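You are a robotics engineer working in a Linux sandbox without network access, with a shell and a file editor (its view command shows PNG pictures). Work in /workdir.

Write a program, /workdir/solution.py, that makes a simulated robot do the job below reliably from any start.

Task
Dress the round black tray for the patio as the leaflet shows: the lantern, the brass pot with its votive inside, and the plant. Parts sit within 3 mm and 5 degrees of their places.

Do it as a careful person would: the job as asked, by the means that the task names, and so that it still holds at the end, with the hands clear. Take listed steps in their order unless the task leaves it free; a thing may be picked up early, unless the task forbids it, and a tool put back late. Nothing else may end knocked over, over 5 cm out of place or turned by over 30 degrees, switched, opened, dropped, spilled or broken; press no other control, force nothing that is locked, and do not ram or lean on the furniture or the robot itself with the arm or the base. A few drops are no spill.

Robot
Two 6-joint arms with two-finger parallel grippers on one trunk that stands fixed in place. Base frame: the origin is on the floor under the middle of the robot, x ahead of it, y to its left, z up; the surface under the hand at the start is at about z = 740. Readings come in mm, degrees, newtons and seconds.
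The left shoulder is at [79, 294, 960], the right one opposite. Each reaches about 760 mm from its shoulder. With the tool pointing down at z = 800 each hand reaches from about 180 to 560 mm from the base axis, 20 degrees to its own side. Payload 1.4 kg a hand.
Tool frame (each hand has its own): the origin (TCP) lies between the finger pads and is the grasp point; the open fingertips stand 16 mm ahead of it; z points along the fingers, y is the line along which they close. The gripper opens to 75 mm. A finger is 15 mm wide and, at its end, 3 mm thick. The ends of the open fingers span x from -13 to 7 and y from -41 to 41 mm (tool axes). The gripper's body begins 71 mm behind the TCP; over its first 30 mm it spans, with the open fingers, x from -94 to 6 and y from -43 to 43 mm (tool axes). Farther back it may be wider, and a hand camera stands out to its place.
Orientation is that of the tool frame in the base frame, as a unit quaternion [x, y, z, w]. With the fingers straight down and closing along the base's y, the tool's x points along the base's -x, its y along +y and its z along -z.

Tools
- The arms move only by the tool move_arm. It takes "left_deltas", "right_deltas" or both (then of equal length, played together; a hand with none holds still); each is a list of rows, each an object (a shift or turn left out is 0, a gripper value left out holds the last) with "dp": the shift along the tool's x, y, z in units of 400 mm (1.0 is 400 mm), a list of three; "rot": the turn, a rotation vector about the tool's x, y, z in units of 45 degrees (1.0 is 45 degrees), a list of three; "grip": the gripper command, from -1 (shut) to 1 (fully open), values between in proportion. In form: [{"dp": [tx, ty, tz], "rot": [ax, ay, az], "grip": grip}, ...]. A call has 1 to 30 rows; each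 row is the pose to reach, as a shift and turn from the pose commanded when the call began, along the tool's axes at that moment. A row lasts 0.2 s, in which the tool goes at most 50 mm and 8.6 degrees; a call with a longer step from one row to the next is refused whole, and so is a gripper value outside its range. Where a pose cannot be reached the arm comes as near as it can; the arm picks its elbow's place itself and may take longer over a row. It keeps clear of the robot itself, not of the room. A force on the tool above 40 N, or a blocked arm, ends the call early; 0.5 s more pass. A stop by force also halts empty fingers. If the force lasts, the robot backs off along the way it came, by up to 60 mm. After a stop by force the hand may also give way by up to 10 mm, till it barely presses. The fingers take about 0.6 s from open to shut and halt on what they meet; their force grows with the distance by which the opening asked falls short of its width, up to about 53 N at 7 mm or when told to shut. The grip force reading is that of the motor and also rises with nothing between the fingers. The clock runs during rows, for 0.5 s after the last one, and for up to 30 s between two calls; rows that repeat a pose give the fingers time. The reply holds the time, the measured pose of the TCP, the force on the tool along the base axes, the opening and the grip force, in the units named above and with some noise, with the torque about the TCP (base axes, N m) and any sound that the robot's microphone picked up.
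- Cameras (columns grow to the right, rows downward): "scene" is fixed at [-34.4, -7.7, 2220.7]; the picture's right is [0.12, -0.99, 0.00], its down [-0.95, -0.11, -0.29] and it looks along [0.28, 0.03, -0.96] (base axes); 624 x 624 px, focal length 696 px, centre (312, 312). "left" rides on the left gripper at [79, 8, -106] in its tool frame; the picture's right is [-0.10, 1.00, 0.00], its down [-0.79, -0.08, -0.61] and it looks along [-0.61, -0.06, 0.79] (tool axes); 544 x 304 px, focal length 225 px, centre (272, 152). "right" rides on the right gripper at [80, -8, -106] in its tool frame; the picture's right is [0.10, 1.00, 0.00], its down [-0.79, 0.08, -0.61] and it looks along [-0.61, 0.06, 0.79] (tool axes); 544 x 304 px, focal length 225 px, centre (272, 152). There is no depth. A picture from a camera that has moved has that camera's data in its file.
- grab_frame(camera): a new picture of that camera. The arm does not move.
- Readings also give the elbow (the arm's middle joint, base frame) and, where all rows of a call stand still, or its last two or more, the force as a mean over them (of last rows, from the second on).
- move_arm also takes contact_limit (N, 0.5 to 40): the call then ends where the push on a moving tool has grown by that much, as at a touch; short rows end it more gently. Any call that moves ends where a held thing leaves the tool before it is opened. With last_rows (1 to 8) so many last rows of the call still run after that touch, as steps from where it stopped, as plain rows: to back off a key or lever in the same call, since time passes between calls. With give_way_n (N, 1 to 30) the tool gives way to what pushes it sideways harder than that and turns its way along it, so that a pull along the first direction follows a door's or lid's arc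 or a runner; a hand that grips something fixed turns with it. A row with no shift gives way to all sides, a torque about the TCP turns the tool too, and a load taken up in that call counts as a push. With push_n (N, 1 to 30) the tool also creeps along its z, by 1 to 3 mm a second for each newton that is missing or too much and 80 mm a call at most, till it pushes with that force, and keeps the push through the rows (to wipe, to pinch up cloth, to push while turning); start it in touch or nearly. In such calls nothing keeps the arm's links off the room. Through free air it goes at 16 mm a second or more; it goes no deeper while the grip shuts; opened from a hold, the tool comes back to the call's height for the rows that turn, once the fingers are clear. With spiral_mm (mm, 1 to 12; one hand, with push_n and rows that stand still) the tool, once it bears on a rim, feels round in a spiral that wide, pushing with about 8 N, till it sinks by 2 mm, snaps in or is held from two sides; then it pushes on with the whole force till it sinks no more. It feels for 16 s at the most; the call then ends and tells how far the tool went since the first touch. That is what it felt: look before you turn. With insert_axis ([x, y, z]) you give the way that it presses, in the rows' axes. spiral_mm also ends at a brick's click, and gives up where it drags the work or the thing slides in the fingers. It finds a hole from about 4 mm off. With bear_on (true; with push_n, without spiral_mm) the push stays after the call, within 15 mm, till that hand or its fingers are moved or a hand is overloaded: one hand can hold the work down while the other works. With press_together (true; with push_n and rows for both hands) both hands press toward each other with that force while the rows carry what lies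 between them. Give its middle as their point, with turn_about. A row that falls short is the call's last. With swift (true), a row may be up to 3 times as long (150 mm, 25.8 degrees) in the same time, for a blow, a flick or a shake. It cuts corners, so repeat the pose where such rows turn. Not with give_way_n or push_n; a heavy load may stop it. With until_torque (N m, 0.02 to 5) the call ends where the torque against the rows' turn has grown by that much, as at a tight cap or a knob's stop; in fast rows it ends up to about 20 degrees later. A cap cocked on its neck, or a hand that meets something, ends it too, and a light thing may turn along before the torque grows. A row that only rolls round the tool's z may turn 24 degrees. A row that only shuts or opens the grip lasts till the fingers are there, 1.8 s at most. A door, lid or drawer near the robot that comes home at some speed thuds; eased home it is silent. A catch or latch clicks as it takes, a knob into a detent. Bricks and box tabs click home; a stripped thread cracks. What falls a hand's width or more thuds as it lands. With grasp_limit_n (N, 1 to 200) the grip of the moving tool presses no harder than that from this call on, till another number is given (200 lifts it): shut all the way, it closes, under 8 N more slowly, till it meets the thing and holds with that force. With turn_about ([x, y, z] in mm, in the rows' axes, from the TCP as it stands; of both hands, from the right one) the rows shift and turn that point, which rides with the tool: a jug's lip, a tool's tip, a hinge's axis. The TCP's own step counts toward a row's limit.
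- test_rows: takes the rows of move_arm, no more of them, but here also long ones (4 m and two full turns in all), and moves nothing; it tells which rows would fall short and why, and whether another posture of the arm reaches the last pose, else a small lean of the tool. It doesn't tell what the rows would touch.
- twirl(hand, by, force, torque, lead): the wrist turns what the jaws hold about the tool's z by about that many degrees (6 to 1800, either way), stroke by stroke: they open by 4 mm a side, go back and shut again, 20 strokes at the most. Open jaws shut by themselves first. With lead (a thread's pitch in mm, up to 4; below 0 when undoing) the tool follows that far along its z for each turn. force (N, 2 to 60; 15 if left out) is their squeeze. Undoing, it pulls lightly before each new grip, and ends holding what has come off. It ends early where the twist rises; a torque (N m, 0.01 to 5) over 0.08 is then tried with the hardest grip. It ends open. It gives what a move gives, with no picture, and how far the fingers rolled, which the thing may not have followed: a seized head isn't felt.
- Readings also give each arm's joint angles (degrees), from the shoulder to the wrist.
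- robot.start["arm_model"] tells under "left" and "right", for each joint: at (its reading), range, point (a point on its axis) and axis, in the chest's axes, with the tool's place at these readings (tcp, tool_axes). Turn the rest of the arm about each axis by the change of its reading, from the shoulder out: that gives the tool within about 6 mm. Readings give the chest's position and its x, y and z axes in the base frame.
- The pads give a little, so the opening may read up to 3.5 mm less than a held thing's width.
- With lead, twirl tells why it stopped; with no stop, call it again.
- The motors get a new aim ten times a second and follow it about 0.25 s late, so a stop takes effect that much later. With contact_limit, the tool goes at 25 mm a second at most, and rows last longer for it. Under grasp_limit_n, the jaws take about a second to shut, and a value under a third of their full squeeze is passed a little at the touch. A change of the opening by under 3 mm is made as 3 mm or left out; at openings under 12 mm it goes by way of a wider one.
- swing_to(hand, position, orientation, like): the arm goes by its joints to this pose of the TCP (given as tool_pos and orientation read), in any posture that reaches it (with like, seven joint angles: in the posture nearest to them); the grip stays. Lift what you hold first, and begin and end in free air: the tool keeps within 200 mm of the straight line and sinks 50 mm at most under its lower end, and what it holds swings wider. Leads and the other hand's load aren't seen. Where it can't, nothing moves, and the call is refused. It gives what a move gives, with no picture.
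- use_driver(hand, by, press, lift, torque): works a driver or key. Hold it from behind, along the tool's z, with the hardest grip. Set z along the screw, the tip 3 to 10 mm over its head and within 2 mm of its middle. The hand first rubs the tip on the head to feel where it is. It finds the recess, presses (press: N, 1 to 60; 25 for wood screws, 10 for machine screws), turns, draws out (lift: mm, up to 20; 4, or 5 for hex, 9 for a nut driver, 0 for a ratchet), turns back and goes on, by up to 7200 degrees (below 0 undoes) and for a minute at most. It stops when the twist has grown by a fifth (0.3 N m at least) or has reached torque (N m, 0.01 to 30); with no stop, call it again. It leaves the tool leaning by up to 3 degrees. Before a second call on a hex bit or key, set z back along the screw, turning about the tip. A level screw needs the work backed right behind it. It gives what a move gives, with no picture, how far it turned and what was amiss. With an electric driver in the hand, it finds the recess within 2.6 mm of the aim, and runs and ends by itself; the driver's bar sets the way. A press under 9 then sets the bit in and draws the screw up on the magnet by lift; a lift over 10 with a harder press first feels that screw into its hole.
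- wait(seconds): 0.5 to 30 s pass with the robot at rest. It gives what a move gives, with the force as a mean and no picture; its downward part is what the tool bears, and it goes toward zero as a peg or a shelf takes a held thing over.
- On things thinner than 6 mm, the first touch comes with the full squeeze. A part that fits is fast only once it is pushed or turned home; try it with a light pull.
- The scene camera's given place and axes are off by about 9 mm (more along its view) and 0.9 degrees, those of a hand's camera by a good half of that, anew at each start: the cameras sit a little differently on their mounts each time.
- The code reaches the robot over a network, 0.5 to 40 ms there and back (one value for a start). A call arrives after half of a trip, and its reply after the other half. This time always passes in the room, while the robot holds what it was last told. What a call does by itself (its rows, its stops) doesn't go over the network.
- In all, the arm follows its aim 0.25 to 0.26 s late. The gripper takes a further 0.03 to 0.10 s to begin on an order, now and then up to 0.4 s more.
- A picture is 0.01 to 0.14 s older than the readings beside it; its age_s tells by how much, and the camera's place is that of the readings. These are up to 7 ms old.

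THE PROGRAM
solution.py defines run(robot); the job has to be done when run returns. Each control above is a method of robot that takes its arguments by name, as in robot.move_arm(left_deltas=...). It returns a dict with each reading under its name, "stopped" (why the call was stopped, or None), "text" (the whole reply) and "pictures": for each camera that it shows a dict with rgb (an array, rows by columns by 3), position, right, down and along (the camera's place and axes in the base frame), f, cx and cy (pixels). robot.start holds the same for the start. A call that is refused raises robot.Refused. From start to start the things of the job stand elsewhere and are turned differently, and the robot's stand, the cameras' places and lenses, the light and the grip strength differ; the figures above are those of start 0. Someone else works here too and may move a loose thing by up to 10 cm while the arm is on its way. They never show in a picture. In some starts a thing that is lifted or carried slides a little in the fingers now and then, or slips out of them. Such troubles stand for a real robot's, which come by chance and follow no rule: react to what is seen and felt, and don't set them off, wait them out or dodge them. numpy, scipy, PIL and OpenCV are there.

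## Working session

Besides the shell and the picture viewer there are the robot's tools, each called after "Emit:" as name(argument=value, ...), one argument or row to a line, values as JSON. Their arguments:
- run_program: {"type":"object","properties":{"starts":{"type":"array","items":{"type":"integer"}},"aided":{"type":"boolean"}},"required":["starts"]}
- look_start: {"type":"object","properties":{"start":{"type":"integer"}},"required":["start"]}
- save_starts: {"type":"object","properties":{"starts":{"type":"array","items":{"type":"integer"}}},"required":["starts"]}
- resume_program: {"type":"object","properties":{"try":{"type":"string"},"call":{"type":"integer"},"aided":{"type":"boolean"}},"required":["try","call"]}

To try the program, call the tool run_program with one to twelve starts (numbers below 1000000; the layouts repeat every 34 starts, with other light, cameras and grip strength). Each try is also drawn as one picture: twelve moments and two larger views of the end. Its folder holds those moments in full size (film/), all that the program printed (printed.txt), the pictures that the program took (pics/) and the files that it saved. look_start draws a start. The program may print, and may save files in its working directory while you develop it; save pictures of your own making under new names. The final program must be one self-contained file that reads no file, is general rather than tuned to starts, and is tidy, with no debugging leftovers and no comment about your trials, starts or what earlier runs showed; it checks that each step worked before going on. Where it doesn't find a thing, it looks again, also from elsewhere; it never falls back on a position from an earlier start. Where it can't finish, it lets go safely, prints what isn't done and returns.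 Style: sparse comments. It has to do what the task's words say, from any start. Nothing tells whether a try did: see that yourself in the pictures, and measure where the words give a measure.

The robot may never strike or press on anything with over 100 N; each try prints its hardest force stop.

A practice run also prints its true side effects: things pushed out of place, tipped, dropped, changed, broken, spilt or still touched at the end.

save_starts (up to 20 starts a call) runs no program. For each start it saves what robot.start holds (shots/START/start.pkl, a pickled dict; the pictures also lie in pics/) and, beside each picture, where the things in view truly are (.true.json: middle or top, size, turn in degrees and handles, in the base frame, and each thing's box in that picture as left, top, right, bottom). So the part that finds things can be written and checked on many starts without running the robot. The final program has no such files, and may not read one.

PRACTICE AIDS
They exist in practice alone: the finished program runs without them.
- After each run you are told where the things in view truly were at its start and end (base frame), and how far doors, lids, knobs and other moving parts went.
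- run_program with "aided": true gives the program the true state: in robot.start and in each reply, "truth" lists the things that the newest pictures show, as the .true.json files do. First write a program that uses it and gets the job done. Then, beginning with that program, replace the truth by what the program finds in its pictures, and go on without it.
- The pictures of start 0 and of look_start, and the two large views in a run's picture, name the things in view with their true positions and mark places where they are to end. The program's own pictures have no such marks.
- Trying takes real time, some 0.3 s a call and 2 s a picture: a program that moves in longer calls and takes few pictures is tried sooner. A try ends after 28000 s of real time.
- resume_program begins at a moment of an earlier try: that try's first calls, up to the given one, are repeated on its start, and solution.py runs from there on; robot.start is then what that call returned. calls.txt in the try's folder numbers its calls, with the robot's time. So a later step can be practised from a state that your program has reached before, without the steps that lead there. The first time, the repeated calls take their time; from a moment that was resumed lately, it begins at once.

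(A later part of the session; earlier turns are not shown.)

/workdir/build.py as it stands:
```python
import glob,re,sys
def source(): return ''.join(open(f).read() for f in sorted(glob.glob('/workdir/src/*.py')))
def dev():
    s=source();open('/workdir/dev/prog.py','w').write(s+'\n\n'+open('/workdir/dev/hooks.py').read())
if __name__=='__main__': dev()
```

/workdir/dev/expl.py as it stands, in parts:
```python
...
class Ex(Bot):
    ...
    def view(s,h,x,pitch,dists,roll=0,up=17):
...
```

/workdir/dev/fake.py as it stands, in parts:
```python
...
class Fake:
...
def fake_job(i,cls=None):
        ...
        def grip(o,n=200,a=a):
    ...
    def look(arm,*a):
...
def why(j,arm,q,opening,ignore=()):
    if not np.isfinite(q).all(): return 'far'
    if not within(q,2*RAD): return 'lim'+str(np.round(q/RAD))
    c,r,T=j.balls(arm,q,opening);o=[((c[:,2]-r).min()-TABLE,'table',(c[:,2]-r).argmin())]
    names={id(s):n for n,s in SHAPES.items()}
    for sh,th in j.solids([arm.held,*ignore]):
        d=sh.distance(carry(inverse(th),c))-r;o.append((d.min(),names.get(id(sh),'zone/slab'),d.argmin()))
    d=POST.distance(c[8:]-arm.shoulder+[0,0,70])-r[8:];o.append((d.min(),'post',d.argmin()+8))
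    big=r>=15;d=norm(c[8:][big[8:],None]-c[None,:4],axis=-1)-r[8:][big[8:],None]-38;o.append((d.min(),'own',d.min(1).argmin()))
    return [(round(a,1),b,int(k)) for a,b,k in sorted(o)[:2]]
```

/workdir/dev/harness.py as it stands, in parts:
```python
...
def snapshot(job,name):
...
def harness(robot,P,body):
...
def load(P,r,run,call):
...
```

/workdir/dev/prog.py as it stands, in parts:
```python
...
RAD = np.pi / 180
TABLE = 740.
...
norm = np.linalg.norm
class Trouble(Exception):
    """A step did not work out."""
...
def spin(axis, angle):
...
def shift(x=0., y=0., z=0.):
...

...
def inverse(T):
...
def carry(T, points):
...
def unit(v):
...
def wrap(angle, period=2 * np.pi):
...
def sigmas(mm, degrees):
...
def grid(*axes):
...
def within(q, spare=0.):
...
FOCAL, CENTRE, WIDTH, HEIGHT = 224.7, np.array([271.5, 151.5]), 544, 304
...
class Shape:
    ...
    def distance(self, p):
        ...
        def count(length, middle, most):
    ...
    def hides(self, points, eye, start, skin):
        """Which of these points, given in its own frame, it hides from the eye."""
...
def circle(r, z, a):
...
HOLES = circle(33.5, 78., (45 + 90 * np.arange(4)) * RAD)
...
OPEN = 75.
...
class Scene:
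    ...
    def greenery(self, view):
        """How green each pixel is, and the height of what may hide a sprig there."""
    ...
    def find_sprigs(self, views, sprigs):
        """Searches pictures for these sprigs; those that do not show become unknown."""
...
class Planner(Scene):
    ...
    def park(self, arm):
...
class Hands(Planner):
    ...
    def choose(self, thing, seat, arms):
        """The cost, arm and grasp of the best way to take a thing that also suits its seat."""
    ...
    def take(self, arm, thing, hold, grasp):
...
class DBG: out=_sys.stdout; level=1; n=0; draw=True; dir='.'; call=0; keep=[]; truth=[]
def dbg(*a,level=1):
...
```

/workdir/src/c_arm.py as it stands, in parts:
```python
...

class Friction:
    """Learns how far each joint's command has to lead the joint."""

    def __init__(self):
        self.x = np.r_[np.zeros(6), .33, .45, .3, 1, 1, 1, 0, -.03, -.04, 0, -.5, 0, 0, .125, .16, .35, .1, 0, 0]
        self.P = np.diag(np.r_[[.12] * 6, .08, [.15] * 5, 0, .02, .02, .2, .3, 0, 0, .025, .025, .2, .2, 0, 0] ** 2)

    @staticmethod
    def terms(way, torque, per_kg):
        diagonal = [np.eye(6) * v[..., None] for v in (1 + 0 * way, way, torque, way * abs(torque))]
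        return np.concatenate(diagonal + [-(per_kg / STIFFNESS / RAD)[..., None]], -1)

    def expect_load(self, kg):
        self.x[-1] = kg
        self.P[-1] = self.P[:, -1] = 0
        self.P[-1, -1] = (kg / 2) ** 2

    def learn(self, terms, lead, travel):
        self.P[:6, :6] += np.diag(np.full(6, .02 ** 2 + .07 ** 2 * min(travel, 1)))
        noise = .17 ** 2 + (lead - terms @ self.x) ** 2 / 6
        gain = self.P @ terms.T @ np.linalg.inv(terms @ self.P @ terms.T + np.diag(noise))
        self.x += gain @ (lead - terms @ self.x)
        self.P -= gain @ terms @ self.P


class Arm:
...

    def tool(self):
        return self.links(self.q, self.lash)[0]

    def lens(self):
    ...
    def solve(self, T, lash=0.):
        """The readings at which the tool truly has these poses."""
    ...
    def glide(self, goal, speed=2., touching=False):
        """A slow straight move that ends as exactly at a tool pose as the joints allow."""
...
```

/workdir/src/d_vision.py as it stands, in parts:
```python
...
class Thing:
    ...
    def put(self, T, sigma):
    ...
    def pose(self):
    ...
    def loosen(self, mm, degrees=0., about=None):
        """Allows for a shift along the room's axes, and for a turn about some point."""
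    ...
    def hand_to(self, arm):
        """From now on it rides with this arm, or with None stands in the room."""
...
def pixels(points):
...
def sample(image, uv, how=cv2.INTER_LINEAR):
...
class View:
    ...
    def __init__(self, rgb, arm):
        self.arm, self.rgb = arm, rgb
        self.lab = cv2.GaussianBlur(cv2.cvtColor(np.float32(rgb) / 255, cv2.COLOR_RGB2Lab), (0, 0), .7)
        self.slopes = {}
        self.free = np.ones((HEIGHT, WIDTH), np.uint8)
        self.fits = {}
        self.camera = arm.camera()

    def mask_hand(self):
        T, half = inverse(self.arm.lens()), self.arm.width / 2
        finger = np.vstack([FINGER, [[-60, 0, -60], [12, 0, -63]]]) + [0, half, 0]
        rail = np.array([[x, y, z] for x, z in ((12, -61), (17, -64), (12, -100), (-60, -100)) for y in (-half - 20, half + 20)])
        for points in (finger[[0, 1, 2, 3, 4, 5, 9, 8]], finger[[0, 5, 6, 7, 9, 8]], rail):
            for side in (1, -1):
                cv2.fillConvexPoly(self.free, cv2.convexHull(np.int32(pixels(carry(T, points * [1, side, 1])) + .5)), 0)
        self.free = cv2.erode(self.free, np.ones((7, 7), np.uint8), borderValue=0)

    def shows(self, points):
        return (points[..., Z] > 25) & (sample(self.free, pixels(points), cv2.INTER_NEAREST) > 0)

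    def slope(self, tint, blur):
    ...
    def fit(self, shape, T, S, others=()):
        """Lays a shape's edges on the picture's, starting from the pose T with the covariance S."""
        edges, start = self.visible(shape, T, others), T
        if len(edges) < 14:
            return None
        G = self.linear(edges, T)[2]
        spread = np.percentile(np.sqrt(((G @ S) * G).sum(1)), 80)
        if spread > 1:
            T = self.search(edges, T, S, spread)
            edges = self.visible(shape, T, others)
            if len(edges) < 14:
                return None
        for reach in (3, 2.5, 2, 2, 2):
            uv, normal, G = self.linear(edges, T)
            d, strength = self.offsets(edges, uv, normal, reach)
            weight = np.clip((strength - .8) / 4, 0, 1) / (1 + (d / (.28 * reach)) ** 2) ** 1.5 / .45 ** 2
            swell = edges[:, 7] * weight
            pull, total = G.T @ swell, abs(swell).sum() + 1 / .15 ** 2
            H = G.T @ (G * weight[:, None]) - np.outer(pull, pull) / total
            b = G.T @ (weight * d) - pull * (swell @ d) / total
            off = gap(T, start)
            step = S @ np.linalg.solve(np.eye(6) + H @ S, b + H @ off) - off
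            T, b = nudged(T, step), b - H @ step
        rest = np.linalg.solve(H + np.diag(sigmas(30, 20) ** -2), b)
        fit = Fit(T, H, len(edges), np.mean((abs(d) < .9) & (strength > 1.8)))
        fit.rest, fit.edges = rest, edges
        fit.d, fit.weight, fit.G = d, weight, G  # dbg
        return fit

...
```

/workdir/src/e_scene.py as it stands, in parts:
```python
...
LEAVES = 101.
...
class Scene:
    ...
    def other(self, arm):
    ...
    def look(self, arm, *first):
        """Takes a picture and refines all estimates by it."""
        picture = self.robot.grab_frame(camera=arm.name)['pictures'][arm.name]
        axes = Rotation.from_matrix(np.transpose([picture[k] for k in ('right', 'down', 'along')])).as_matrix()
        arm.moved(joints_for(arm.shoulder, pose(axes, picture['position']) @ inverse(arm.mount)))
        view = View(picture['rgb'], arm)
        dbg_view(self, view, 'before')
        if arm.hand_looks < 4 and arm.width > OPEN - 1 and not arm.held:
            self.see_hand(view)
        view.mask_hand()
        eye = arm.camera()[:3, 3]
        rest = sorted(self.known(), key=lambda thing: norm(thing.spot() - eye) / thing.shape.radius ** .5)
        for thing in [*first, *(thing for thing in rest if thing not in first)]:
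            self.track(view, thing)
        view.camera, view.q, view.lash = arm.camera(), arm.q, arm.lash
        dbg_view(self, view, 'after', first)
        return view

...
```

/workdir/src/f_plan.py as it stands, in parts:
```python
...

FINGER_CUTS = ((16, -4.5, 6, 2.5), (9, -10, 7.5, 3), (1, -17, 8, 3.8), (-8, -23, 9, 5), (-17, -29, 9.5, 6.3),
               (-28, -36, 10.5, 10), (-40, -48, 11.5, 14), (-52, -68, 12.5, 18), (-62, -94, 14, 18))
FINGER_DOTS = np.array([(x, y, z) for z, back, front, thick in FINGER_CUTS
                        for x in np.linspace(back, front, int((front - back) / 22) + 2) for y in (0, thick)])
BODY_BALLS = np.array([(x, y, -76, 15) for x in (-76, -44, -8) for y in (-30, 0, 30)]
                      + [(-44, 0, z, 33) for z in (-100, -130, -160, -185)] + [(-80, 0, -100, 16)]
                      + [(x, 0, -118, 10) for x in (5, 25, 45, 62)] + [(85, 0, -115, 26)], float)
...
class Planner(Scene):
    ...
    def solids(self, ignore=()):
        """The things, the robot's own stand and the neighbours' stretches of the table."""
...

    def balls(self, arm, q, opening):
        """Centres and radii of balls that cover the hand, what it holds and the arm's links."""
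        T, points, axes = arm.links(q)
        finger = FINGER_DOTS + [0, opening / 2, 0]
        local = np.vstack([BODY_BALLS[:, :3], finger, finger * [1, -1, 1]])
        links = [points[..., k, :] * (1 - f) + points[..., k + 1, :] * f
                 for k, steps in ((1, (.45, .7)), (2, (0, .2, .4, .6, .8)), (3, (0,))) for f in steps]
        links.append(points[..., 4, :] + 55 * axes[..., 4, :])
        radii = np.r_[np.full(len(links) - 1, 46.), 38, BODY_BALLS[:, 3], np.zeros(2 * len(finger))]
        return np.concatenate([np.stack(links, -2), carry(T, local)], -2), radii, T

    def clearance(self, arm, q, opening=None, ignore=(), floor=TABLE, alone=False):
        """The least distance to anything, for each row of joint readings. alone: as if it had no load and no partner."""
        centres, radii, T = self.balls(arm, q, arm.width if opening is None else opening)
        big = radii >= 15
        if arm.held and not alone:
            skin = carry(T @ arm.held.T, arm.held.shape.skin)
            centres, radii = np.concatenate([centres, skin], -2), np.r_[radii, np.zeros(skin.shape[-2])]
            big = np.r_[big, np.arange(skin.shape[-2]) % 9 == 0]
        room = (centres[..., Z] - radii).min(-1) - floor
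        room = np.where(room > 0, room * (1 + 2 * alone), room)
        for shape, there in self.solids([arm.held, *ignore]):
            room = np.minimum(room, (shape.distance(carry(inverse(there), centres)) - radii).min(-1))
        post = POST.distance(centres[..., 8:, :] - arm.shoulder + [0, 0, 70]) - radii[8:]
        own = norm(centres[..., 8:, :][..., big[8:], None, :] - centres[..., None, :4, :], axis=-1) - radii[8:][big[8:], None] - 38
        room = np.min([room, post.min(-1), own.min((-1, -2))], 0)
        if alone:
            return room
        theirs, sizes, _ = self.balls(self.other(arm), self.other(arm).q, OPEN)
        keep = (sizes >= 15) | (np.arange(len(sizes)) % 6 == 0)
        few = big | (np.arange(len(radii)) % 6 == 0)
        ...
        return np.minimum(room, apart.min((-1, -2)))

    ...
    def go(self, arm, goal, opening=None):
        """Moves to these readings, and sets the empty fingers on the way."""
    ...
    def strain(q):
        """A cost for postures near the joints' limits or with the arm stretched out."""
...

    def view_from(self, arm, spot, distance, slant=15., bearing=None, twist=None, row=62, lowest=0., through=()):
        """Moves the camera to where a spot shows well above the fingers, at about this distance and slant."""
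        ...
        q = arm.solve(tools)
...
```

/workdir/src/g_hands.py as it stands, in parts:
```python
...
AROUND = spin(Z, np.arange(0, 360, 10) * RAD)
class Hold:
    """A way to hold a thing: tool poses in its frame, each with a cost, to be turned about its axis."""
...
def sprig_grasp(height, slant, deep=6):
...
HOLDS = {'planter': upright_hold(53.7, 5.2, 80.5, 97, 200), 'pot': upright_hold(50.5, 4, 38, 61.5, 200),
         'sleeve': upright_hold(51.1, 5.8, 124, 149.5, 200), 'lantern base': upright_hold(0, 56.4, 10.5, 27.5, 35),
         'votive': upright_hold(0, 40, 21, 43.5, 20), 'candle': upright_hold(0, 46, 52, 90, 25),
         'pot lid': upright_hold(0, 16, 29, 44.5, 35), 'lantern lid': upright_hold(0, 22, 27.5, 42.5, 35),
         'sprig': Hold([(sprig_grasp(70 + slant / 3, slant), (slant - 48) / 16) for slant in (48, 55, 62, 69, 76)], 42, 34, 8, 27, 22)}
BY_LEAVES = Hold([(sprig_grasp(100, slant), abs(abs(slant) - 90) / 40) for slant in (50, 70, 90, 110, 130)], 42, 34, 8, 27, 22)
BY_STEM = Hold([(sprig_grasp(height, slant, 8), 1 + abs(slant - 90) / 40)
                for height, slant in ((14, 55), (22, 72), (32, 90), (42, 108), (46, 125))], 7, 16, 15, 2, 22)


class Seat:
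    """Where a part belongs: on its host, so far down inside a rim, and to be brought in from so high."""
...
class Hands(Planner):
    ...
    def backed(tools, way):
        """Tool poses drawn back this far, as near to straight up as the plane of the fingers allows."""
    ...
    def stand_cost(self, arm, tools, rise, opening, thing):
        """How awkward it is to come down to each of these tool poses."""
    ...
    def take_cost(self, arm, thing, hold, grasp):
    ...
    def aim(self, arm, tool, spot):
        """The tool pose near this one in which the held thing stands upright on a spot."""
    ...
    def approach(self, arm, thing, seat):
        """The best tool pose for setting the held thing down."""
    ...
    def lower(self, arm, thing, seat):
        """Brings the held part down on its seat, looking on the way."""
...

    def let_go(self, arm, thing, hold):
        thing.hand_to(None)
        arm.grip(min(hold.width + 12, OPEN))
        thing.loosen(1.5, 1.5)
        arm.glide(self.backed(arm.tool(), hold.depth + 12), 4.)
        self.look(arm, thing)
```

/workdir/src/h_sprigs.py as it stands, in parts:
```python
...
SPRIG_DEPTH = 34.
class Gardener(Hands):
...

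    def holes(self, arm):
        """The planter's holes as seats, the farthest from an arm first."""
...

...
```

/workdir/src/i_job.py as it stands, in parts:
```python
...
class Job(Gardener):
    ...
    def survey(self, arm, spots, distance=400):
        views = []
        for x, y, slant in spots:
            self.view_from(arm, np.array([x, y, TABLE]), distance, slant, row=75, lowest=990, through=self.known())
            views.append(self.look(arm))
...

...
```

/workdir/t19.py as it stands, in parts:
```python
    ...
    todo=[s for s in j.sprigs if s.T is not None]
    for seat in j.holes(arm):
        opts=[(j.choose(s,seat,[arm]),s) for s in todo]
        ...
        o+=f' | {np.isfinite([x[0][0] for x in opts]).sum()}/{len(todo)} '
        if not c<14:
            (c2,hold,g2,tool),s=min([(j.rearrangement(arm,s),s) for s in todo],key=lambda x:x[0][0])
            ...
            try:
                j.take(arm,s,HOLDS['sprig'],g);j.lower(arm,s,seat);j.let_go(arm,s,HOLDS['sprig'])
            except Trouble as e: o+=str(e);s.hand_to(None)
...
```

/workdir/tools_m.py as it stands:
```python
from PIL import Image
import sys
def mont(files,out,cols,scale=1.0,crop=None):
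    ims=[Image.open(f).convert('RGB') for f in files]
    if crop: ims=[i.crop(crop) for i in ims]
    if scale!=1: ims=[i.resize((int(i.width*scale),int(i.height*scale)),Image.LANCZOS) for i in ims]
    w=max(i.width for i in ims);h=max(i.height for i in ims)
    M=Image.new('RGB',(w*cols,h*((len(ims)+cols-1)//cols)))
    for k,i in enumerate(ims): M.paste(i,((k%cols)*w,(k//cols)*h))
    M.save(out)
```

View /workdir/pics/a.png

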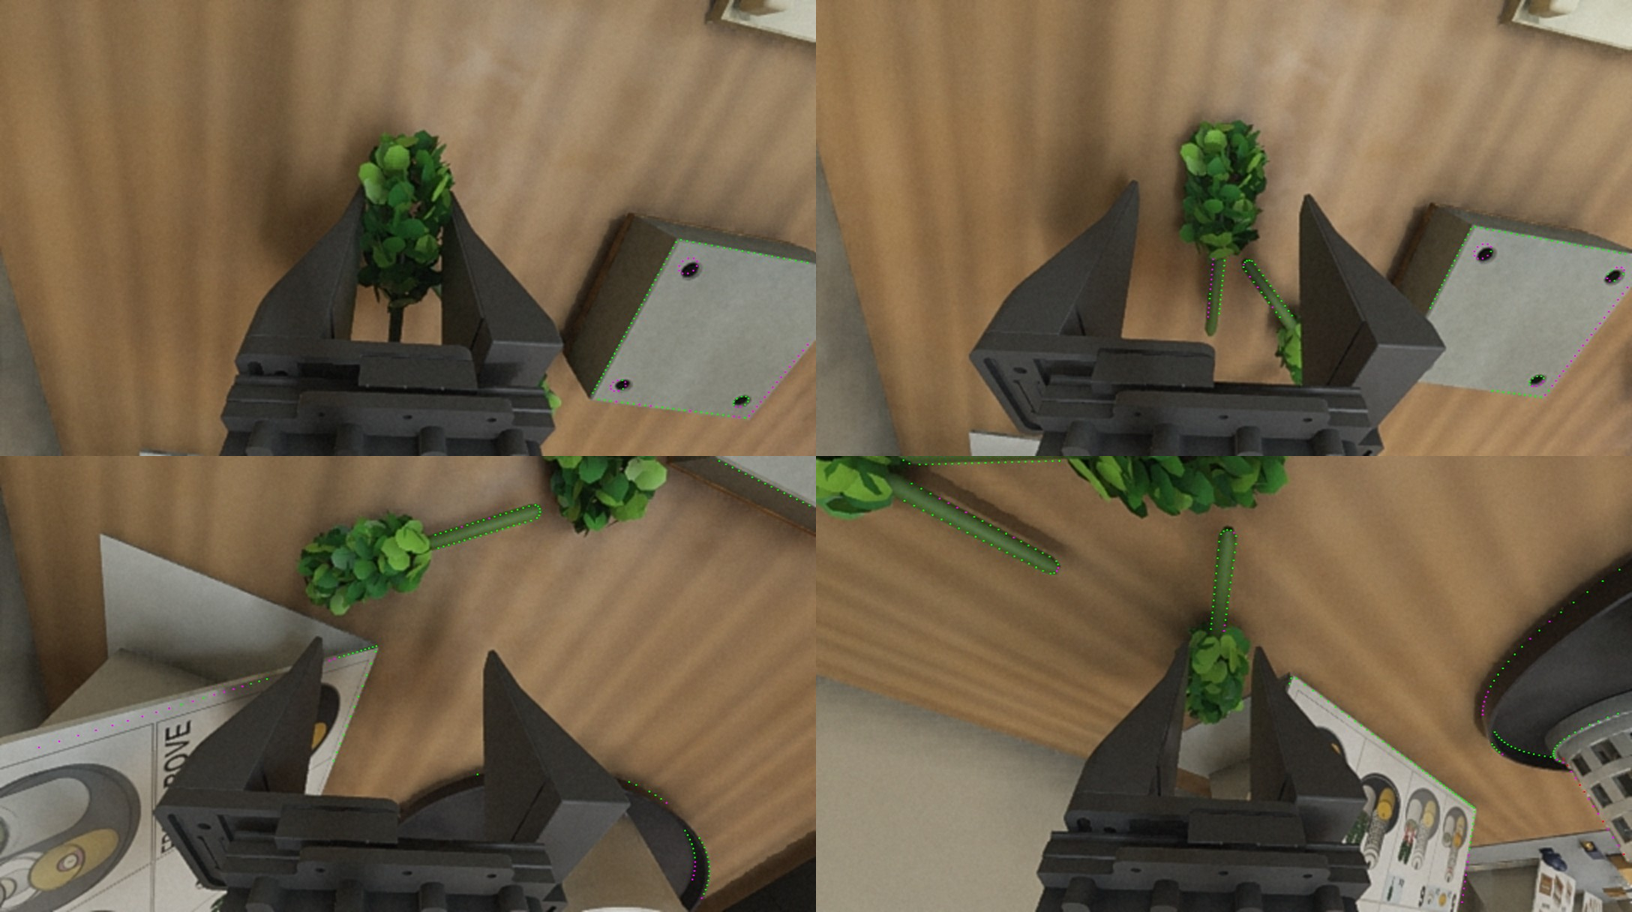

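```bash
cd /workdir && python - <<'E'
import re
def sub(f,a,b,n=1):
    s=open(f).read();assert s.count(a)>=1,(f,a);open(f,'w').write(s.replace(a,b) if n==0 else s.replace(a,b,n))
# balls -> Arm
s=open('src/f_plan.py').read()
i=s.index('FINGER_CUTS');k=s.index('POST = ')
consts=s[i:k];s=s[:i]+s[k:]
i=s.index('    def balls(');k=s.index('    def clearance(')
s=s[:i]+s[k:]
s=s.replace("self.balls(arm, q, arm.width if opening is None else opening)","arm.balls(q, arm.width if opening is None else opening)").replace("self.balls(self.other(arm), self.other(arm).q, OPEN)","self.other(arm).balls(self.other(arm).q, self.other(arm).width)")
i=s.index('    def view_from(')
s=s[:i]+'''    def viewpoints(self, arm, probes, distance, slant=15., bearing=None, twist=None, row=62, lowest=0., through=()):
        """Readings at which these points show well above the fingers, at about this distance and slant; best first."""
        spot = probes.mean(0)
        home = np.arctan2(*(arm.shoulder - spot)[1::-1])
        d, tilt, around, roll = grid(distance * np.array([.85, 1, 1.2, 1.5]), np.arange(0, 80, 9) * RAD,
                                     np.arange(0, 360, 20) * RAD, np.array([0, -30, 30, -60, 60, -90, 90, -125, 125, 180]) * RAD)
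        aimed = shift(*spot) @ spin(Z, home + around + np.pi) @ spin(Y, np.pi - tilt) @ shift(z=-d) @ spin(Z, roll + np.pi / 2)
        tools = aimed @ spin(X, np.arctan2(row - CENTRE[1], FOCAL)) @ inverse(arm.lens())
        q = arm.solve(tools)
        cost = abs(tilt / RAD - slant) / 14 + 3.5 * abs(np.log(d / distance)) + self.strain(q) + .4 * norm(q - arm.q, axis=1)
        if bearing is not None:
            cost += 3 * np.sin(tilt) * abs(wrap(home + around - bearing))
        if twist is not None:
            cost += 3 * abs(q[:, 5] - twist)
        order = np.argsort(cost)
        order = order[within(q[order], 2 * RAD) & (tools[order, Z, 3] > lowest)]
        centres, radii, _ = self.other(arm).balls(self.other(arm).q, self.other(arm).width)
        for first in range(0, len(order), 60):
            batch = order[first:first + 60]
            for k in batch[self.clearance(arm, q[batch], OPEN) > 18]:
                eye = aimed[k, :3, 3]
                ray = np.linspace(probes, eye, 25).reshape(-1, 3)
                if (norm(ray[:, None] - centres, axis=2) > radii + 6).all() and not any(
                        shape.hides(carry(inverse(T), probes), (inverse(T) @ np.r_[eye, 1])[:3], 6., 1.).any() for shape, T in self.solids(through)):
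                    yield q[k]

    def view_from(self, arm, spot, distance, slant=15., **wishes):
        """Moves the camera to where it sees a spot."""
        self.go_to_any(arm, self.viewpoints(arm, spot + circle(18, 0, np.arange(4) * np.pi / 2), distance, slant, **wishes))

    def go_to_any(self, arm, goals):
        for goal in itertools.islice(goals, 6):
            try:
                return self.go(arm, goal, None if arm.held else OPEN)
            except Trouble as trouble:
                dbg('no way', trouble)
        raise Trouble(f'the {arm.name} camera finds no place to look from')
'''
open('src/f_plan.py','w').write(s)
sub('src/c_arm.py','\n\nclass Friction:',consts+'\n\nclass Friction:')
sub('src/c_arm.py','    def tool(self):','''    def balls(self, q, opening):
        """Centres and radii of balls that cover the links and the hand, and the tool's pose."""
        T, points, axes = self.links(q)
        finger = FINGER_DOTS + [0, opening / 2, 0]
        local = np.vstack([BODY_BALLS[:, :3], finger, finger * [1, -1, 1]])
        links = [points[..., k, :] * (1 - f) + points[..., k + 1, :] * f
                 for k, steps in ((1, (.45, .7)), (2, (0, .2, .4, .6, .8)), (3, (0,))) for f in steps]
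        links.append(points[..., 4, :] + 55 * axes[..., 4, :])
        radii = np.r_[np.full(len(links) - 1, 46.), 38, BODY_BALLS[:, 3], np.zeros(2 * len(finger))]
        return np.concatenate([np.stack(links, -2), carry(T, local)], -2), radii, T

    def tool(self):''')
sub('dev/fake.py','j.balls(arm,q,opening)','arm.balls(q,opening)')
sub('src/d_vision.py',"        self.fits = {}\n","        self.depth = np.full((HEIGHT, WIDTH), 1e4, np.float32)\n        self.fits = {}\n")
sub('src/d_vision.py','''    def shows(self, points):
        return (points[..., Z] > 25) & (sample(self.free, pixels(points), cv2.INTER_NEAREST) > 0)
''','''        self.depth *= self.free

    def mask_arm(self, arm):
        """Notes what the other arm hides."""
        centres, radii, _ = arm.balls(arm.q, arm.width)
        centres = carry(inverse(self.camera), centres)
        for centre, radius in zip(centres, radii):
            if radius and centre[Z] > radius:
                size = int(1.15 * radius * FOCAL * norm(centre) / centre[Z] ** 2)
                disc = cv2.circle(np.zeros_like(self.free), np.int32(pixels(centre)).tolist(), size, 1, -1) > 0
                self.depth[disc] = np.minimum(self.depth[disc], centre[Z])
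        for finger in np.split(centres[radii == 0], 2):
            if finger[:, Z].min() > 20:
                patch = cv2.fillConvexPoly(np.zeros_like(self.free), cv2.convexHull(np.int32(pixels(finger))), 1) > 0
                self.depth[patch] = np.minimum(self.depth[patch], finger[:, Z].mean())

    def shows(self, points):
        return (points[..., Z] > 25) & (points[..., Z] < sample(self.depth, pixels(points), cv2.INTER_NEAREST))
''')
sub('src/d_vision.py',"borderValue=0)\n\n        self.depth","borderValue=0)\n        self.depth")
sub('src/e_scene.py',"        view.mask_hand()\n","        view.mask_hand()\n        view.mask_arm(self.other(arm))\n")
sub('src/d_vision.py',"abs(swell).sum() + 1 / .15 ** 2","abs(swell).sum() + 1 / (1. if shape.tip else .15) ** 2")
sub('src/g_hands.py',"""         'sprig': Hold([(sprig_grasp(70 + slant / 3, slant), (slant - 48) / 16) for slant in (48, 55, 62, 69, 76)], 42, 34, 8, 27, 22)}
BY_LEAVES = Hold([(sprig_grasp(100, slant), abs(abs(slant) - 90) / 40) for slant in (50, 70, 90, 110, 130)], 42, 34, 8, 27, 22)
BY_STEM = Hold([(sprig_grasp(height, slant, 8), 1 + abs(slant - 90) / 40)
                for height, slant in ((14, 55), (22, 72), (32, 90), (42, 108), (46, 125))], 7, 16, 15, 2, 22)
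""","""         'sprig': Hold([(sprig_grasp(70 + slant / 3, slant), (slant - 48) / 16) for slant in (48, 55, 62, 69, 76)], 37, 34, 8, 27, 27)}
BY_LEAVES = Hold([(sprig_grasp(100, side * slant), abs(slant - 90) / 40)
                  for slant in (30, 50, 70, 90, 110, 130, 150) for side in (1, -1)], 37, 34, 8, 27, 27)
BY_STEM = Hold([(sprig_grasp(height, side * slant, 8), 1 + abs(slant - 90) / 40) for side in (1, -1)
                for height, slant in ((14, 55), (22, 72), (32, 90), (42, 108), (46, 125), (46, 145))], 7, 16, 15, 2, 22)
""")
sub('src/g_hands.py',"""    def let_go(self, arm, thing, hold):
        thing.hand_to(None)
        arm.grip(min(hold.width + 12, OPEN))
        thing.loosen(1.5, 1.5)
        arm.glide(self.backed(arm.tool(), hold.depth + 12), 4.)
        self.look(arm, thing)
""","""    def let_go(self, arm, thing, hold):
        thing.hand_to(None)
        arm.grip(min(hold.width + 13, OPEN))
        thing.loosen(1.5, 1.5)
        arm.glide(self.backed(arm.tool(), hold.depth + 12), 4.)
        self.look(arm, thing)
""")
s=open('src/h_sprigs.py').read()
s=s[:s.index('    def holes(')]+'''    def holes(self):
        """The planter's holes as seats, the farthest first."""
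        seats = [Seat(self.planter, hole - [0, 0, SPRIG_DEPTH], SPRIG_DEPTH, SPRIG_DEPTH + 22) for hole in HOLES]
        return sorted(seats, key=lambda seat: -seat.spot() @ [2, 1, 0])

    def beds(self, arm, sprig):
        """Free places on the table from which a sprig is easily taken for planting, with their costs."""
        x, y, heading = grid(np.arange(-120, 200, 40.), np.arange(-450, -190, 40.), np.arange(0, 360, 20) * RAD)
        beds = shift(*(self.tray.spot() + np.c_[x, y, 22.5 + 0 * x]).T) @ spin(Z, heading) @ spin(Y, np.pi / 2) @ shift(z=-LEAVES)
        skin = carry(beds, sprig.shape.skin)
        room = np.min([shape.distance(carry(inverse(T), skin)).min(1) for shape, T in self.solids([sprig])], 0)
        beds, room = beds[room > 15], room[room > 15]
        cost = self.stand_cost(arm, beds @ HOLDS['sprig'].grasps[1][0], 60, OPEN, sprig) + 3 * np.maximum(1 - room / 50, 0)
        best = np.argsort(cost)[:min(120, np.isfinite(cost).sum())]
        return beds[best], cost[best]

    def rearrangement(self, arm, sprig):
        """The cost, hold, grasp and final tool pose of the best way to lay a sprig out better."""
        beds, bed_cost = self.beds(arm, sprig)
        options = [(np.inf, None, None, None)]
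        for hold in (BY_LEAVES, BY_STEM) if len(beds) else ():
            for grasp, dislike in hold.grasps:
                taking = self.take_cost(arm, sprig, hold, grasp)
                if np.isfinite(taking).any():
                    tools = np.vstack([beds @ grasp, beds @ spin(Z, np.pi) @ grasp])
                    leaving = self.stand_cost(arm, tools, hold.depth + 20, hold.width + 14, sprig) + np.tile(bed_cost, 2)
                    options.append((taking.min() + leaving.min() + dislike, hold, AROUND[taking.argmin()] @ grasp, tools[leaving.argmin()]))
        return min(options, key=lambda option: option[0])

    def lay_down(self, arm, sprig, hold, tool):
        self.go(arm, arm.solve(shift(z=25) @ tool))
        middle = (tool @ sprig.T @ [0, 0, LEAVES, 1])[:3]
        arm.glide(shift(z=TABLE + 22 - middle[Z]) @ tool, 2., touching=True)
        self.let_go(arm, sprig, hold)
        sprig.loosen((8, 8, 1), (1, 1, 3))

    def lookouts(self, arm, tool, mouth):
        """Readings for the other arm to watch a hole from, from two sides if there is room."""
        watcher, now = self.other(arm), arm.q
        probes = mouth + np.array([[0, 0, 2], [0, 0, 14], [0, 0, 30]])
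        arm.q = arm.solve(self.aim(arm, tool, mouth + [0, 0, 3]))
        posts = [list(itertools.islice(self.viewpoints(watcher, probes, 175, 48, bearing * RAD, row=70), 4)) for bearing in (60, 200, 135)]
        arm.q = now
        return [some for some in posts if some]

    def plant(self, arm, sprig, seat):
        watcher, tool = self.other(arm), self.approach(arm, sprig, seat)

        def mouth():
            return seat.spot() + [0, 0, SPRIG_DEPTH]

        aside = 7 * unit((mouth() - self.planter.spot()) * [1, 1, 0])
        posts = self.lookouts(arm, tool, mouth())
        self.go(arm, arm.solve(self.aim(arm, tool, mouth() + aside + [0, 0, 32])))
        sprig.loosen(1, 3, arm.tool()[:3, 3])
        self.look(arm, self.planter, sprig)
        for some in posts:
            self.go_to_any(watcher, some)
            self.look(watcher, self.planter, sprig)
            dbg('over', sprig.spot() - mouth(), sprig.tilt() / RAD)
        for step in (aside + [0, 0, 12], [0, 0, 6], [0, 0, 3], [0, 0, -6], [0, 0, -16]):
            arm.glide(self.aim(arm, tool, mouth() + step), 1.2, touching=step[Z] < 0)
            sprig.loosen(.2, .7, arm.tool()[:3, 3])
            self.look(watcher, self.planter, sprig)
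            dbg('over', sprig.spot() - mouth(), sprig.tilt() / RAD)
        sprig.hand_to(None)
        arm.grip(50)
        sprig.put(shift(*seat.spot()), sigmas((1, 1, 3), 3))
        arm.glide(arm.tool() @ shift(z=-45), 4.)
        self.look(watcher, self.planter, sprig)
        dbg('planted', sprig.spot() - mouth(), sprig.tilt() / RAD)
'''
open('src/h_sprigs.py','w').write(s)
sub('src/i_job.py',"np.array([x, y, TABLE]), distance, slant, row","np.array([x, y, TABLE]), distance, slant, row")
s=open('t19.py').read().replace('j.holes(arm)','j.holes()').replace("j.lower(arm,s,seat);j.let_go(arm,s,HOLDS['sprig'])","j.plant(arm,s,seat)").replace("if not c<14","if not c<9")
open('t19.py','w').write(s)
E
python t19.py "range(0,34,3)"
```

```text
0 6  | 2/4 b55 c0.5 | 1/3 b69 c5.5 | 0/2 RS2 b48 c2.3no free way for the right arm | 0/1 RS2 NOSEAT
3 8  | 0/4 RS2 b55 c0.5 | 0/3 RS2 b55 c0.9 | 0/2 RS2 b55 c0.8 | 0/1 RS2 NOSEAT
6 9  | 0/4 RL0 b48 c0.2 | 0/3 RL1 b55 c1.2 | 0/2 RS2 b62 c2.6no free way for the right arm | 0/1 RL4 NOSEAT
9 5  | 1/4 b76 c2.0 | 0/3 RL1 b48 c0.9 | 0/2 RS2 b55 c0.8 | 0/1 RSinf [ 444.51 -436.65  762.  ][ 0.98 -0.21  0.  ]
12 11  | 0/4 RS2 b48 c0.3 | 0/3 RS2 b48 c0.5 | 0/2 RL3 b48 c0.7 | 0/1 RL2 NOSEAT
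15 8  | 0/4 RL1 b48 c0.2 | 0/3 RL2 b48 c0.6 | 0/2 RS2 b48 c0.6 | 0/1 RSinf [ 480.33 -424.98  762.  ][-0.96 -0.28  0.  ]
18 5  | 1/4 b76 c2.4 | 0/3 RL1 b48 c0.8 | 0/2 RS2 b48 c0.4 | 0/1 RS5 NOSEAT
21 7  | 1/4 b55 c5.6 | 0/3 RS1 b48 c0.7 | 0/2 RS2 b48 c0.5 | 0/1 RL4 NOSEAT
24 6  | 1/4 b76 c4.7 | 0/3 RL2 b48 c0.8 | 0/2 RS3 b48 c0.4 | 0/1 RS6 NOSEAT
27 5  | 2/4 b48 c0.1 | 3/3 b55 c2.6 | 2/2 b69 c6.2no free way for the right arm | 0/1 RL1 NOSEAT
30 7  | 2/4 b48 c0.0 | 1/3 b48 c0.8 | 0/2 RL2 b48 c2.4no free way for the right arm | 0/1 RS4 NOSEAT
33 7  | 0/4 RL0 b55 c0.5 | 0/3 RL1 b48 c0.7 | 0/2 RS1 b55 c0.8 | 0/1 RS3 NOSEAT
```

```bash
cd /workdir && cat > ed.py <<'E'
def sub(f,a,b):
    import glob
    f=glob.glob(f'/workdir/src/{f}_*.py')[0] if len(f)==1 else f
    s=open(f).read();assert s.count(a)==1,(f,s.count(a),a);open(f,'w').write(s.replace(a,b))
E
python - <<'E'
from ed import sub
sub('b',"paint=(), kg=0., tip=False):","paint=(), kg=0., tip=False, give=0.):")
sub('b',"self.tip = tip","self.tip, self.give = tip, give")
sub('b',"kg=.02, tip=True)","kg=.02, tip=True, give=4)")
sub('f',"- radii).min(-1))\n        post","- radii).min(-1) + shape.give)\n        post")
sub('h',"""        dbg('planted', sprig.spot() - mouth(), sprig.tilt() / RAD)
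""","""        dbg('planted', sprig.spot() - mouth(), sprig.tilt() / RAD)
        self.park(watcher)
""")
E
python t19.py "range(0,34,2)"
```

```text
0 7  | 2/4 b55 c0.5 | 1/3 b69 c5.3 | 0/2 RS2 b48 c1.0 | 0/1 RS2 b55 c5.1
2 8  | 1/4 b76 c4.5 | 0/3 RL0 b48 c0.7 | 0/2 RL1 b48 c2.2 | 0/1 RS1 b48 c4.6
4 6  | 2/4 b48 c1.3 | 1/3 b62 c2.6 | 0/2 RS2 b55 c0.6 | 0/1 RS2 b48 c5.1
6 9  | 0/4 RL0 b48 c0.2 | 0/3 RL1 b55 c1.1 | 0/2 RS1 b55 c1.7 | 0/1 RL4 b48 c5.3
8 9  | 1/4 b76 c4.4 | 0/3 RL1 b48 c0.5 | 0/2 RL1 b48 c1.2 | 0/1 RS4 b48 c4.5
10 5  | 1/4 b69 c2.2 | 0/3 RS2 b48 c0.9 | 0/2 RS2 b55 c0.7 | 0/1 RSinf [ 698.35 -247.86  762.  ][0.97 0.26 0.  ]
12 13  | 0/4 RS2 b48 c0.3 | 0/3 RS2 b48 c0.5 | 0/2 RL2 b48 c0.6 | 0/1 RL2 b48 c4.7
14 5  | 0/4 RS2 b48 c0.2 | 0/3 RS3 b48 c0.5 | 0/2 RSinf [ 716.61 -218.92  763.  ][0.47 0.88 0.  ] | 0/1 RSinf [ 766.45 -194.65  762.  ][-0.48 -0.87  0.  ]
16 6  | 2/4 b48 c1.2 | 1/3 b55 c2.9 | 0/2 RL1 b55 c0.7 | 0/1 RS3 b48 c4.6
18 6  | 1/4 b76 c2.4 | 0/3 RL1 b48 c0.6 | 0/2 RS2 b48 c0.3 | 0/1 RS5 b48 c4.5
20 6  | 2/4 b76 c2.4 | 1/3 b62 c6.0 | 0/2 RL1 b48 c0.5 | 0/1 RS2 b55 c5.1
22 7  | 1/4 b69 c1.5 | 0/3 RS2 b48 c0.8 | 0/2 RS2 b55 c0.8 | 0/1 RL3 b48 c4.7
24 7  | 1/4 b76 c3.4 | 0/3 RL2 b48 c0.8 | 0/2 RS3 b48 c0.4 | 0/1 RS6 b48 c4.4
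26 5  | 1/4 b76 c2.8 | 0/3 RL1 b48 c0.8 | 0/2 RL2 b48 c0.6 | 0/1 RSinf [ 494.02 -551.25  762.  ][-0.9   0.44  0.  ]
28 8  | 1/4 b76 c4.4 | 0/3 RL1 b48 c0.7 | 0/2 RL1 b48 c0.6 | 0/1 RS2 b48 c4.6
30 7  | 2/4 b48 c0.0 | 1/3 b48 c0.7 | 0/2 RL2 b48 c1.1 | 0/1 RS4 b48 c4.4
32 5  | 2/4 b48 c1.2 | 1/3 b69 c2.5 | 0/2 RS2 b48 c0.4 | 0/1 RL2 b48 c4.8
```

```bash
cd /workdir && python - <<'E'
from ed import sub
sub('e','''    @staticmethod
    def sprig_score(maps, middles, axes):
        """How well sprigs fit the pictures, given the middle of their leaves and the way their tops point."""
''','''    @staticmethod
    def sprig_shares(maps, middles, axes):
        """The green share of the leaves, the stem and beside each, given the leaves' middle and the way the top points."""
''')
sub('e','''        leaves, stem, by_leaves, by_stem = total / (weight + .12)
        low''','''        return total / (weight + .12)

    def leafy(self, view, sprig):
        T = sprig.pose()
        shares = self.sprig_shares([(view, self.greenery(view))], (T @ [0, 0, LEAVES, 1])[None, :3], T[None, :3, 2])
        dbg('leafy', shares[:, 0])
        return shares[0, 0] > .55

    def sprig_score(self, maps, middles, axes):
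        leaves, stem, by_leaves, by_stem = self.sprig_shares(maps, middles, axes)
        low''')
sub('g','''    @staticmethod
    def sighted(view, thing):
        fit = view.fits.get(thing)
        return bool(fit and fit.match > .5)
''','''    def sighted(self, view, thing):
        fit = view.fits.get(thing)
        if thing in self.sprigs and (not fit or fit.count < 28):
            return self.leafy(view, thing)
        return bool(fit and fit.match > .5)
''')
E
python build.py; cat > solution.py <<'E'
import sys; sys.path.insert(0,'/workdir/dev')
import prog as P, harness as H
from prog import *
def run(robot):
    def body(r):
        job=H.load(P,r,'012_start0',234);arm=job.right
        job.park(job.left)
        todo=list(job.sprigs)
        def inspect(s):
            for k in range(2):
                job.view_from(arm,(s.pose()@[0,0,60,1])[:3],210,10+20*k,through=[s]);v=job.look(arm,s)
                if k==0 and not job.sighted(v,s): job.find_sprigs([v],[s])
        for seat in job.holes():
            c,s=min([(job.choose(s,seat,[arm])[0],s) for s in todo],key=lambda x:x[0])
            if not c<7:
                s=min(todo,key=lambda s:job.rearrangement(arm,s)[0]);inspect(s)
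                c,hold,g,tool=job.rearrangement(arm,s);dbg('rearrange',c,hold is BY_STEM)
                job.take(arm,s,hold,g);job.lay_down(arm,s,hold,tool)
            inspect(s)
            g=job.choose(s,seat,[arm])[2]
            job.take(arm,s,HOLDS['sprig'],g);H.snapshot(job,f'job{P.DBG.call}.pkl')
            job.plant(arm,s,seat);todo.remove(s);H.snapshot(job,f'job{P.DBG.call}.pkl')
        job.park(arm)
    H.harness(robot,P,body)
E
```

```text
(no output)
```

Emit:
resume_program(
  try="runs/012_start0",
  call=234,
  aided=true,
)

```text
start 0: the program ran to its end; ended at 482 s after 6 calls; force stops 0; side effects: none; picture: runs/014_start0/film.png
truly, at the start (base frame, mm): round tray middle [345.0, 45.0, 750.0], turned -90.0 degrees; lantern base middle [237.0, 296.0, 754.0], turned -89.0 degrees; battery candle middle [556.0, 369.0, 785.0], turned -37.0 degrees; lattice sleeve middle [396.0, 442.0, 815.0], turned -142.0 degrees; lantern lid middle [202.0, 462.0, 761.0], turned -90.0 degrees; brass pot middle [224.0, -193.0, 771.0], turned 2.0 degrees; scented votive middle [368.0, 277.0, 762.0], turned 28.0 degrees; pot lid middle [239.0, -432.0, 762.0], turned -163.0 degrees; round planter middle [368.0, -211.0, 789.0], turned -21.0 degrees; boxwood sprig middle [594.0, -375.0, 763.0], turned 6.0 degrees; boxwood sprig middle [574.0, -221.0, 762.0], turned 127.0 degrees; boxwood sprig middle [203.0, -292.0, 762.0], turned 39.0 degrees; boxwood sprig middle [528.0, -315.0, 763.0], turned -135.0 degrees; sprig block middle [410.0, -360.0, 760.0], turned -90.0 degrees; tray leaflet middle [675.0, 59.0, 873.0], turned -91.0 degrees
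truly, at the end (base frame, mm): round tray middle [345.0, 45.0, 750.0], turned -90.0 degrees; lantern base middle [415.0, 95.0, 759.0], turned -157.0 degrees; lattice sleeve middle [415.0, 94.0, 827.0], turned 163.0 degrees; lantern lid middle [415.0, 92.0, 916.0], turned -90.0 degrees; brass pot middle [269.0, 81.0, 776.0], turned 34.0 degrees; pot lid middle [269.0, 82.0, 822.0], turned -44.0 degrees; round planter middle [354.0, -41.0, 794.0], turned 0.0 degrees; boxwood sprig middle [594.0, -375.0, 763.0], turned 6.0 degrees; boxwood sprig middle [574.0, -221.0, 762.0], turned 127.0 degrees; boxwood sprig middle [203.0, -292.0, 762.0], turned 39.0 degrees; boxwood sprig middle [528.0, -315.0, 763.0], turned -135.0 degrees; sprig block middle [410.0, -360.0, 760.0], turned -90.0 degrees; face panel middle [280.0, -620.0, 756.0], turned -90.0 degrees; letterbox hatch middle [420.0, -620.0, 753.0], turned -90.0 degrees; time plate middle [320.0, 695.0, 758.0], turned -90.0 degrees; day plate middle [385.0, 670.0, 758.0], turned -90.0 degrees
elf.backed(start @ grasp, hold.depth + 25)), hold.opening)
    ~~~~~~~^^^^^^^^^^^^^^^^^^^^^^^^^^^^^^^^^^^^^^^^^^^^^^^^^^^^^^^^^^^^^^^^^^^^^^^^^^^
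  File "/workdir/dev/prog.py", line 1260, in go
    arm.travel(legs, 26. if arm.held else 42., opening)
    ~~~~~~~~~~^^^^^^^^^^^^^^^^^^^^^^^^^^^^^^^^^^^^^^^^^
  File "/workdir/dev/prog.py", line 573, in travel
    self.play(np.vstack(path), opening, touching)
    ~~~~~~~~~^^^^^^^^^^^^^^^^^^^^^^^^^^^^^^^^^^^^
  File "/workdir/dev/prog.py", line 557, in play
    raise Trouble(f'the {self.name} arm was stopped')
prog.Trouble: the right arm was stopped
```

```bash
cd /workdir && cut -c1-400 runs/014_start0/log.txt | head -40
```

```text
    [234] go left 1 [ 143.82  524.74 1036.85] [72. -5. 95. 80.  0.  0.]
    [235] play l 26 q [72.   -4.8  94.84 80.13 -0.3   0.1 ] err [ 0.    0.2  -0.16  0.13 -0.3   0.1 ] way [ 1  1 -1 -1 -1  1]
[235] choose sprig None inf pitch None
[235] choose sprig None inf pitch None
[235] choose sprig right 5.72 pitch 69.0
[235] choose sprig right 0.11 pitch 48.0
    [235] go right 2 [ 240.43 -329.01  835.36] [-24.29  17.05 129.07  52.17  10.09  16.06]
    [236] play r 18 q [-24.77  17.02 129.1   51.98   9.93  15.41] err [-0.47 -0.04  0.04 -0.19 -0.16 -0.65] way [-1  1  1 -1 -1 -1]
[237] look 1 right sprg:27/100 tray:24/67
[237]      | sprig true [ 203 -292  762] t90 y39 err [ 6.  -1.   1.8] t88.3
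[237] leafy [0.85 0.86 0.   0.  ]
    [237] go right 1 [ 238.43 -349.62  818.88] [-35.81  32.8  121.05  57.42  19.44  -1.55]
    [238] play r 9 q [-35.67  32.67 121.29  57.32  19.53  -1.49] err [ 0.14 -0.13  0.24 -0.1   0.09  0.06] way [-1  1 -1  1  1 -1]
[239] look 2 right 
[239]      | sprig true [ 203 -292  762] t90 y39 err [ 6.  -1.   1.8] t88.3
[239] choose sprig right 0.21 pitch 48.0
    [239] go right 1 [ 212.86 -315.66  827.59] [-31.37  30.1  127.73  57.86  17.88   8.35]
[240] CUT right time_s: 482.3
left_tool_pos: [135.7, 529.5, 1039.5]
left_orientation: [-0.584, 0.807, 0.049, 0.073]
left_contact_force: [-0.1, -4.6, -3.2]
left_ft_torque: [-0.08, 0.14, 0.07]
left_width: 75.0
left_grasp_force: 0.0
left_joint angles: [-72.0, -4.8, 0.0, 94.6, 80.0, 89.5, -0.2]
left_elbow: [58.9, 298.1 ['right hand out of reach, approached as far as the arm can']
[240] Traceback (most recent call last):
  File "/workdir/dev/harness.py", line 21, in harness
    try: body(r)
         ~~~~^^^
  File "solution.py", line 21, in body
    job.take(arm,s,HOLDS['sprig'],g);H.snapshot(job,f'job{P.DBG.call}.pkl')
    ~~~~~~~~^^^^^^^^^^^^^^^^^^^^^^^^
  File "/workdir/dev/prog.py", line 1415, in take
    self.go(arm, arm.solve(self.backed(start @ grasp, hold.depth + 25)), hold.opening)
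    ~~~~~~~^^^^^^^^^^^^^^^^^^^^^^^^^^^^^^^^^^^^^^^^^^^^^^^^^^^^^^^^^^^^^^^^^^^^^^^^^^^
  File "/workdir/dev/prog.py", line 1260, in go
    arm.travel(legs, 26. if arm.held else 42., opening)
    ~~~~~~~~~~^^^^^^^^^^^^^^^^^^^^^^^^^^^^^^^^^^^^^^^^^
  File "/workdir/dev/prog.py", line 573, in travel
```

```bash
cd /workdir && python - <<'E'
import pickle,sys
sys.path.insert(0,'dev')
from fake import *
L=pickle.load(open('runs/014_start0/log.pkl','rb'))
print(L[-1][2]['text']);print(len(L[-1][1]['right_deltas']))
j=fake_job(0);a=j.right
for q in ([-35.81,32.8,121.05,57.42,19.44,-1.55],[-31.37,30.1,127.73,57.86,17.88,8.35]):
    q=np.array(q)*RAD;print(why(j,a,q,64));c,r,T=a.balls(q,64);print(c[27],T[:3,3]);print(c[:9])
from tools_m import mont
mont(['runs/014_start0/v001.jpg','runs/014_start0/v002.jpg'],'pics/a.png',2,.7)
E
```

```text
time_s: 482.3
left_tool_pos: [135.7, 529.5, 1039.5]
left_orientation: [-0.584, 0.807, 0.049, 0.073]
left_contact_force: [-0.1, -4.6, -3.2]
left_ft_torque: [-0.08, 0.14, 0.07]
left_width: 75.0
left_grasp_force: 0.0
left_joint angles: [-72.0, -4.8, 0.0, 94.6, 80.0, 89.5, -0.2]
left_elbow: [58.9, 298.1, 1223.1]
right_tool_pos: [207.4, -326.4, 822.2]
right_orientation: [0.358, 0.873, 0.213, -0.252]
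right_contact_force: [4.0, -3.4, -4.0]
right_ft_torque: [0.05, -0.17, 0.02]
right_width: 64.0
right_grasp_force: 0.1
right_joint angles: [-32.4, 30.2, 0.0, 126.3, 58.0, 71.8, 6.4]
right_elbow: [189.0, -381.8, 1187.8]
right hand out of reach, approached as far as the arm can: row 5 (row 5: the arm would meet the robot's body; short by 9.0 mm and 2.0 degrees)
right joints allow a turn about the tool's z of: [40.0, -130.0]
chest position: [0.1, 0.0, 960.2]
chest axes: [[1.0, 0.0, 0.0], [0.0, 1.0, 0.0], [0.0, 0.0, 1.0]]
6
[(np.float64(20.8), 'pot lid', 119), (np.float64(28.6), 'sprig', 92)]
[ 198.98 -376.8   946.71] [ 238.05 -353.76  811.09]
[[ 136.32 -349.83 1057.53]
 [ 164.71 -371.01 1113.22]
 [ 198.77 -396.42 1180.04]
 [ 225.38 -415.13 1141.48]
 [ 251.98 -433.84 1102.91]
 [ 278.59 -452.54 1064.35]
 [ 305.19 -471.25 1025.78]
 [ 331.79 -489.95  987.22]
 [ 340.15 -494.83  895.52]]
[(np.float64(19.3), 'pot lid', 145), (np.float64(21.4), 'zone/slab', 105)]
[ 195.83 -338.14  960.52] [ 212.2  -319.34  819.71]
[[ 135.79 -341.82 1060.52]
 [ 163.41 -359.26 1117.87]
 [ 196.55 -380.2  1186.69]
 [ 222.22 -395.41 1146.01]
 [ 247.89 -410.63 1105.34]
 [ 273.56 -425.85 1064.66]
 [ 299.23 -441.06 1023.99]
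 [ 324.9  -456.28  983.31]
 [ 327.72 -457.02  891.15]]
```

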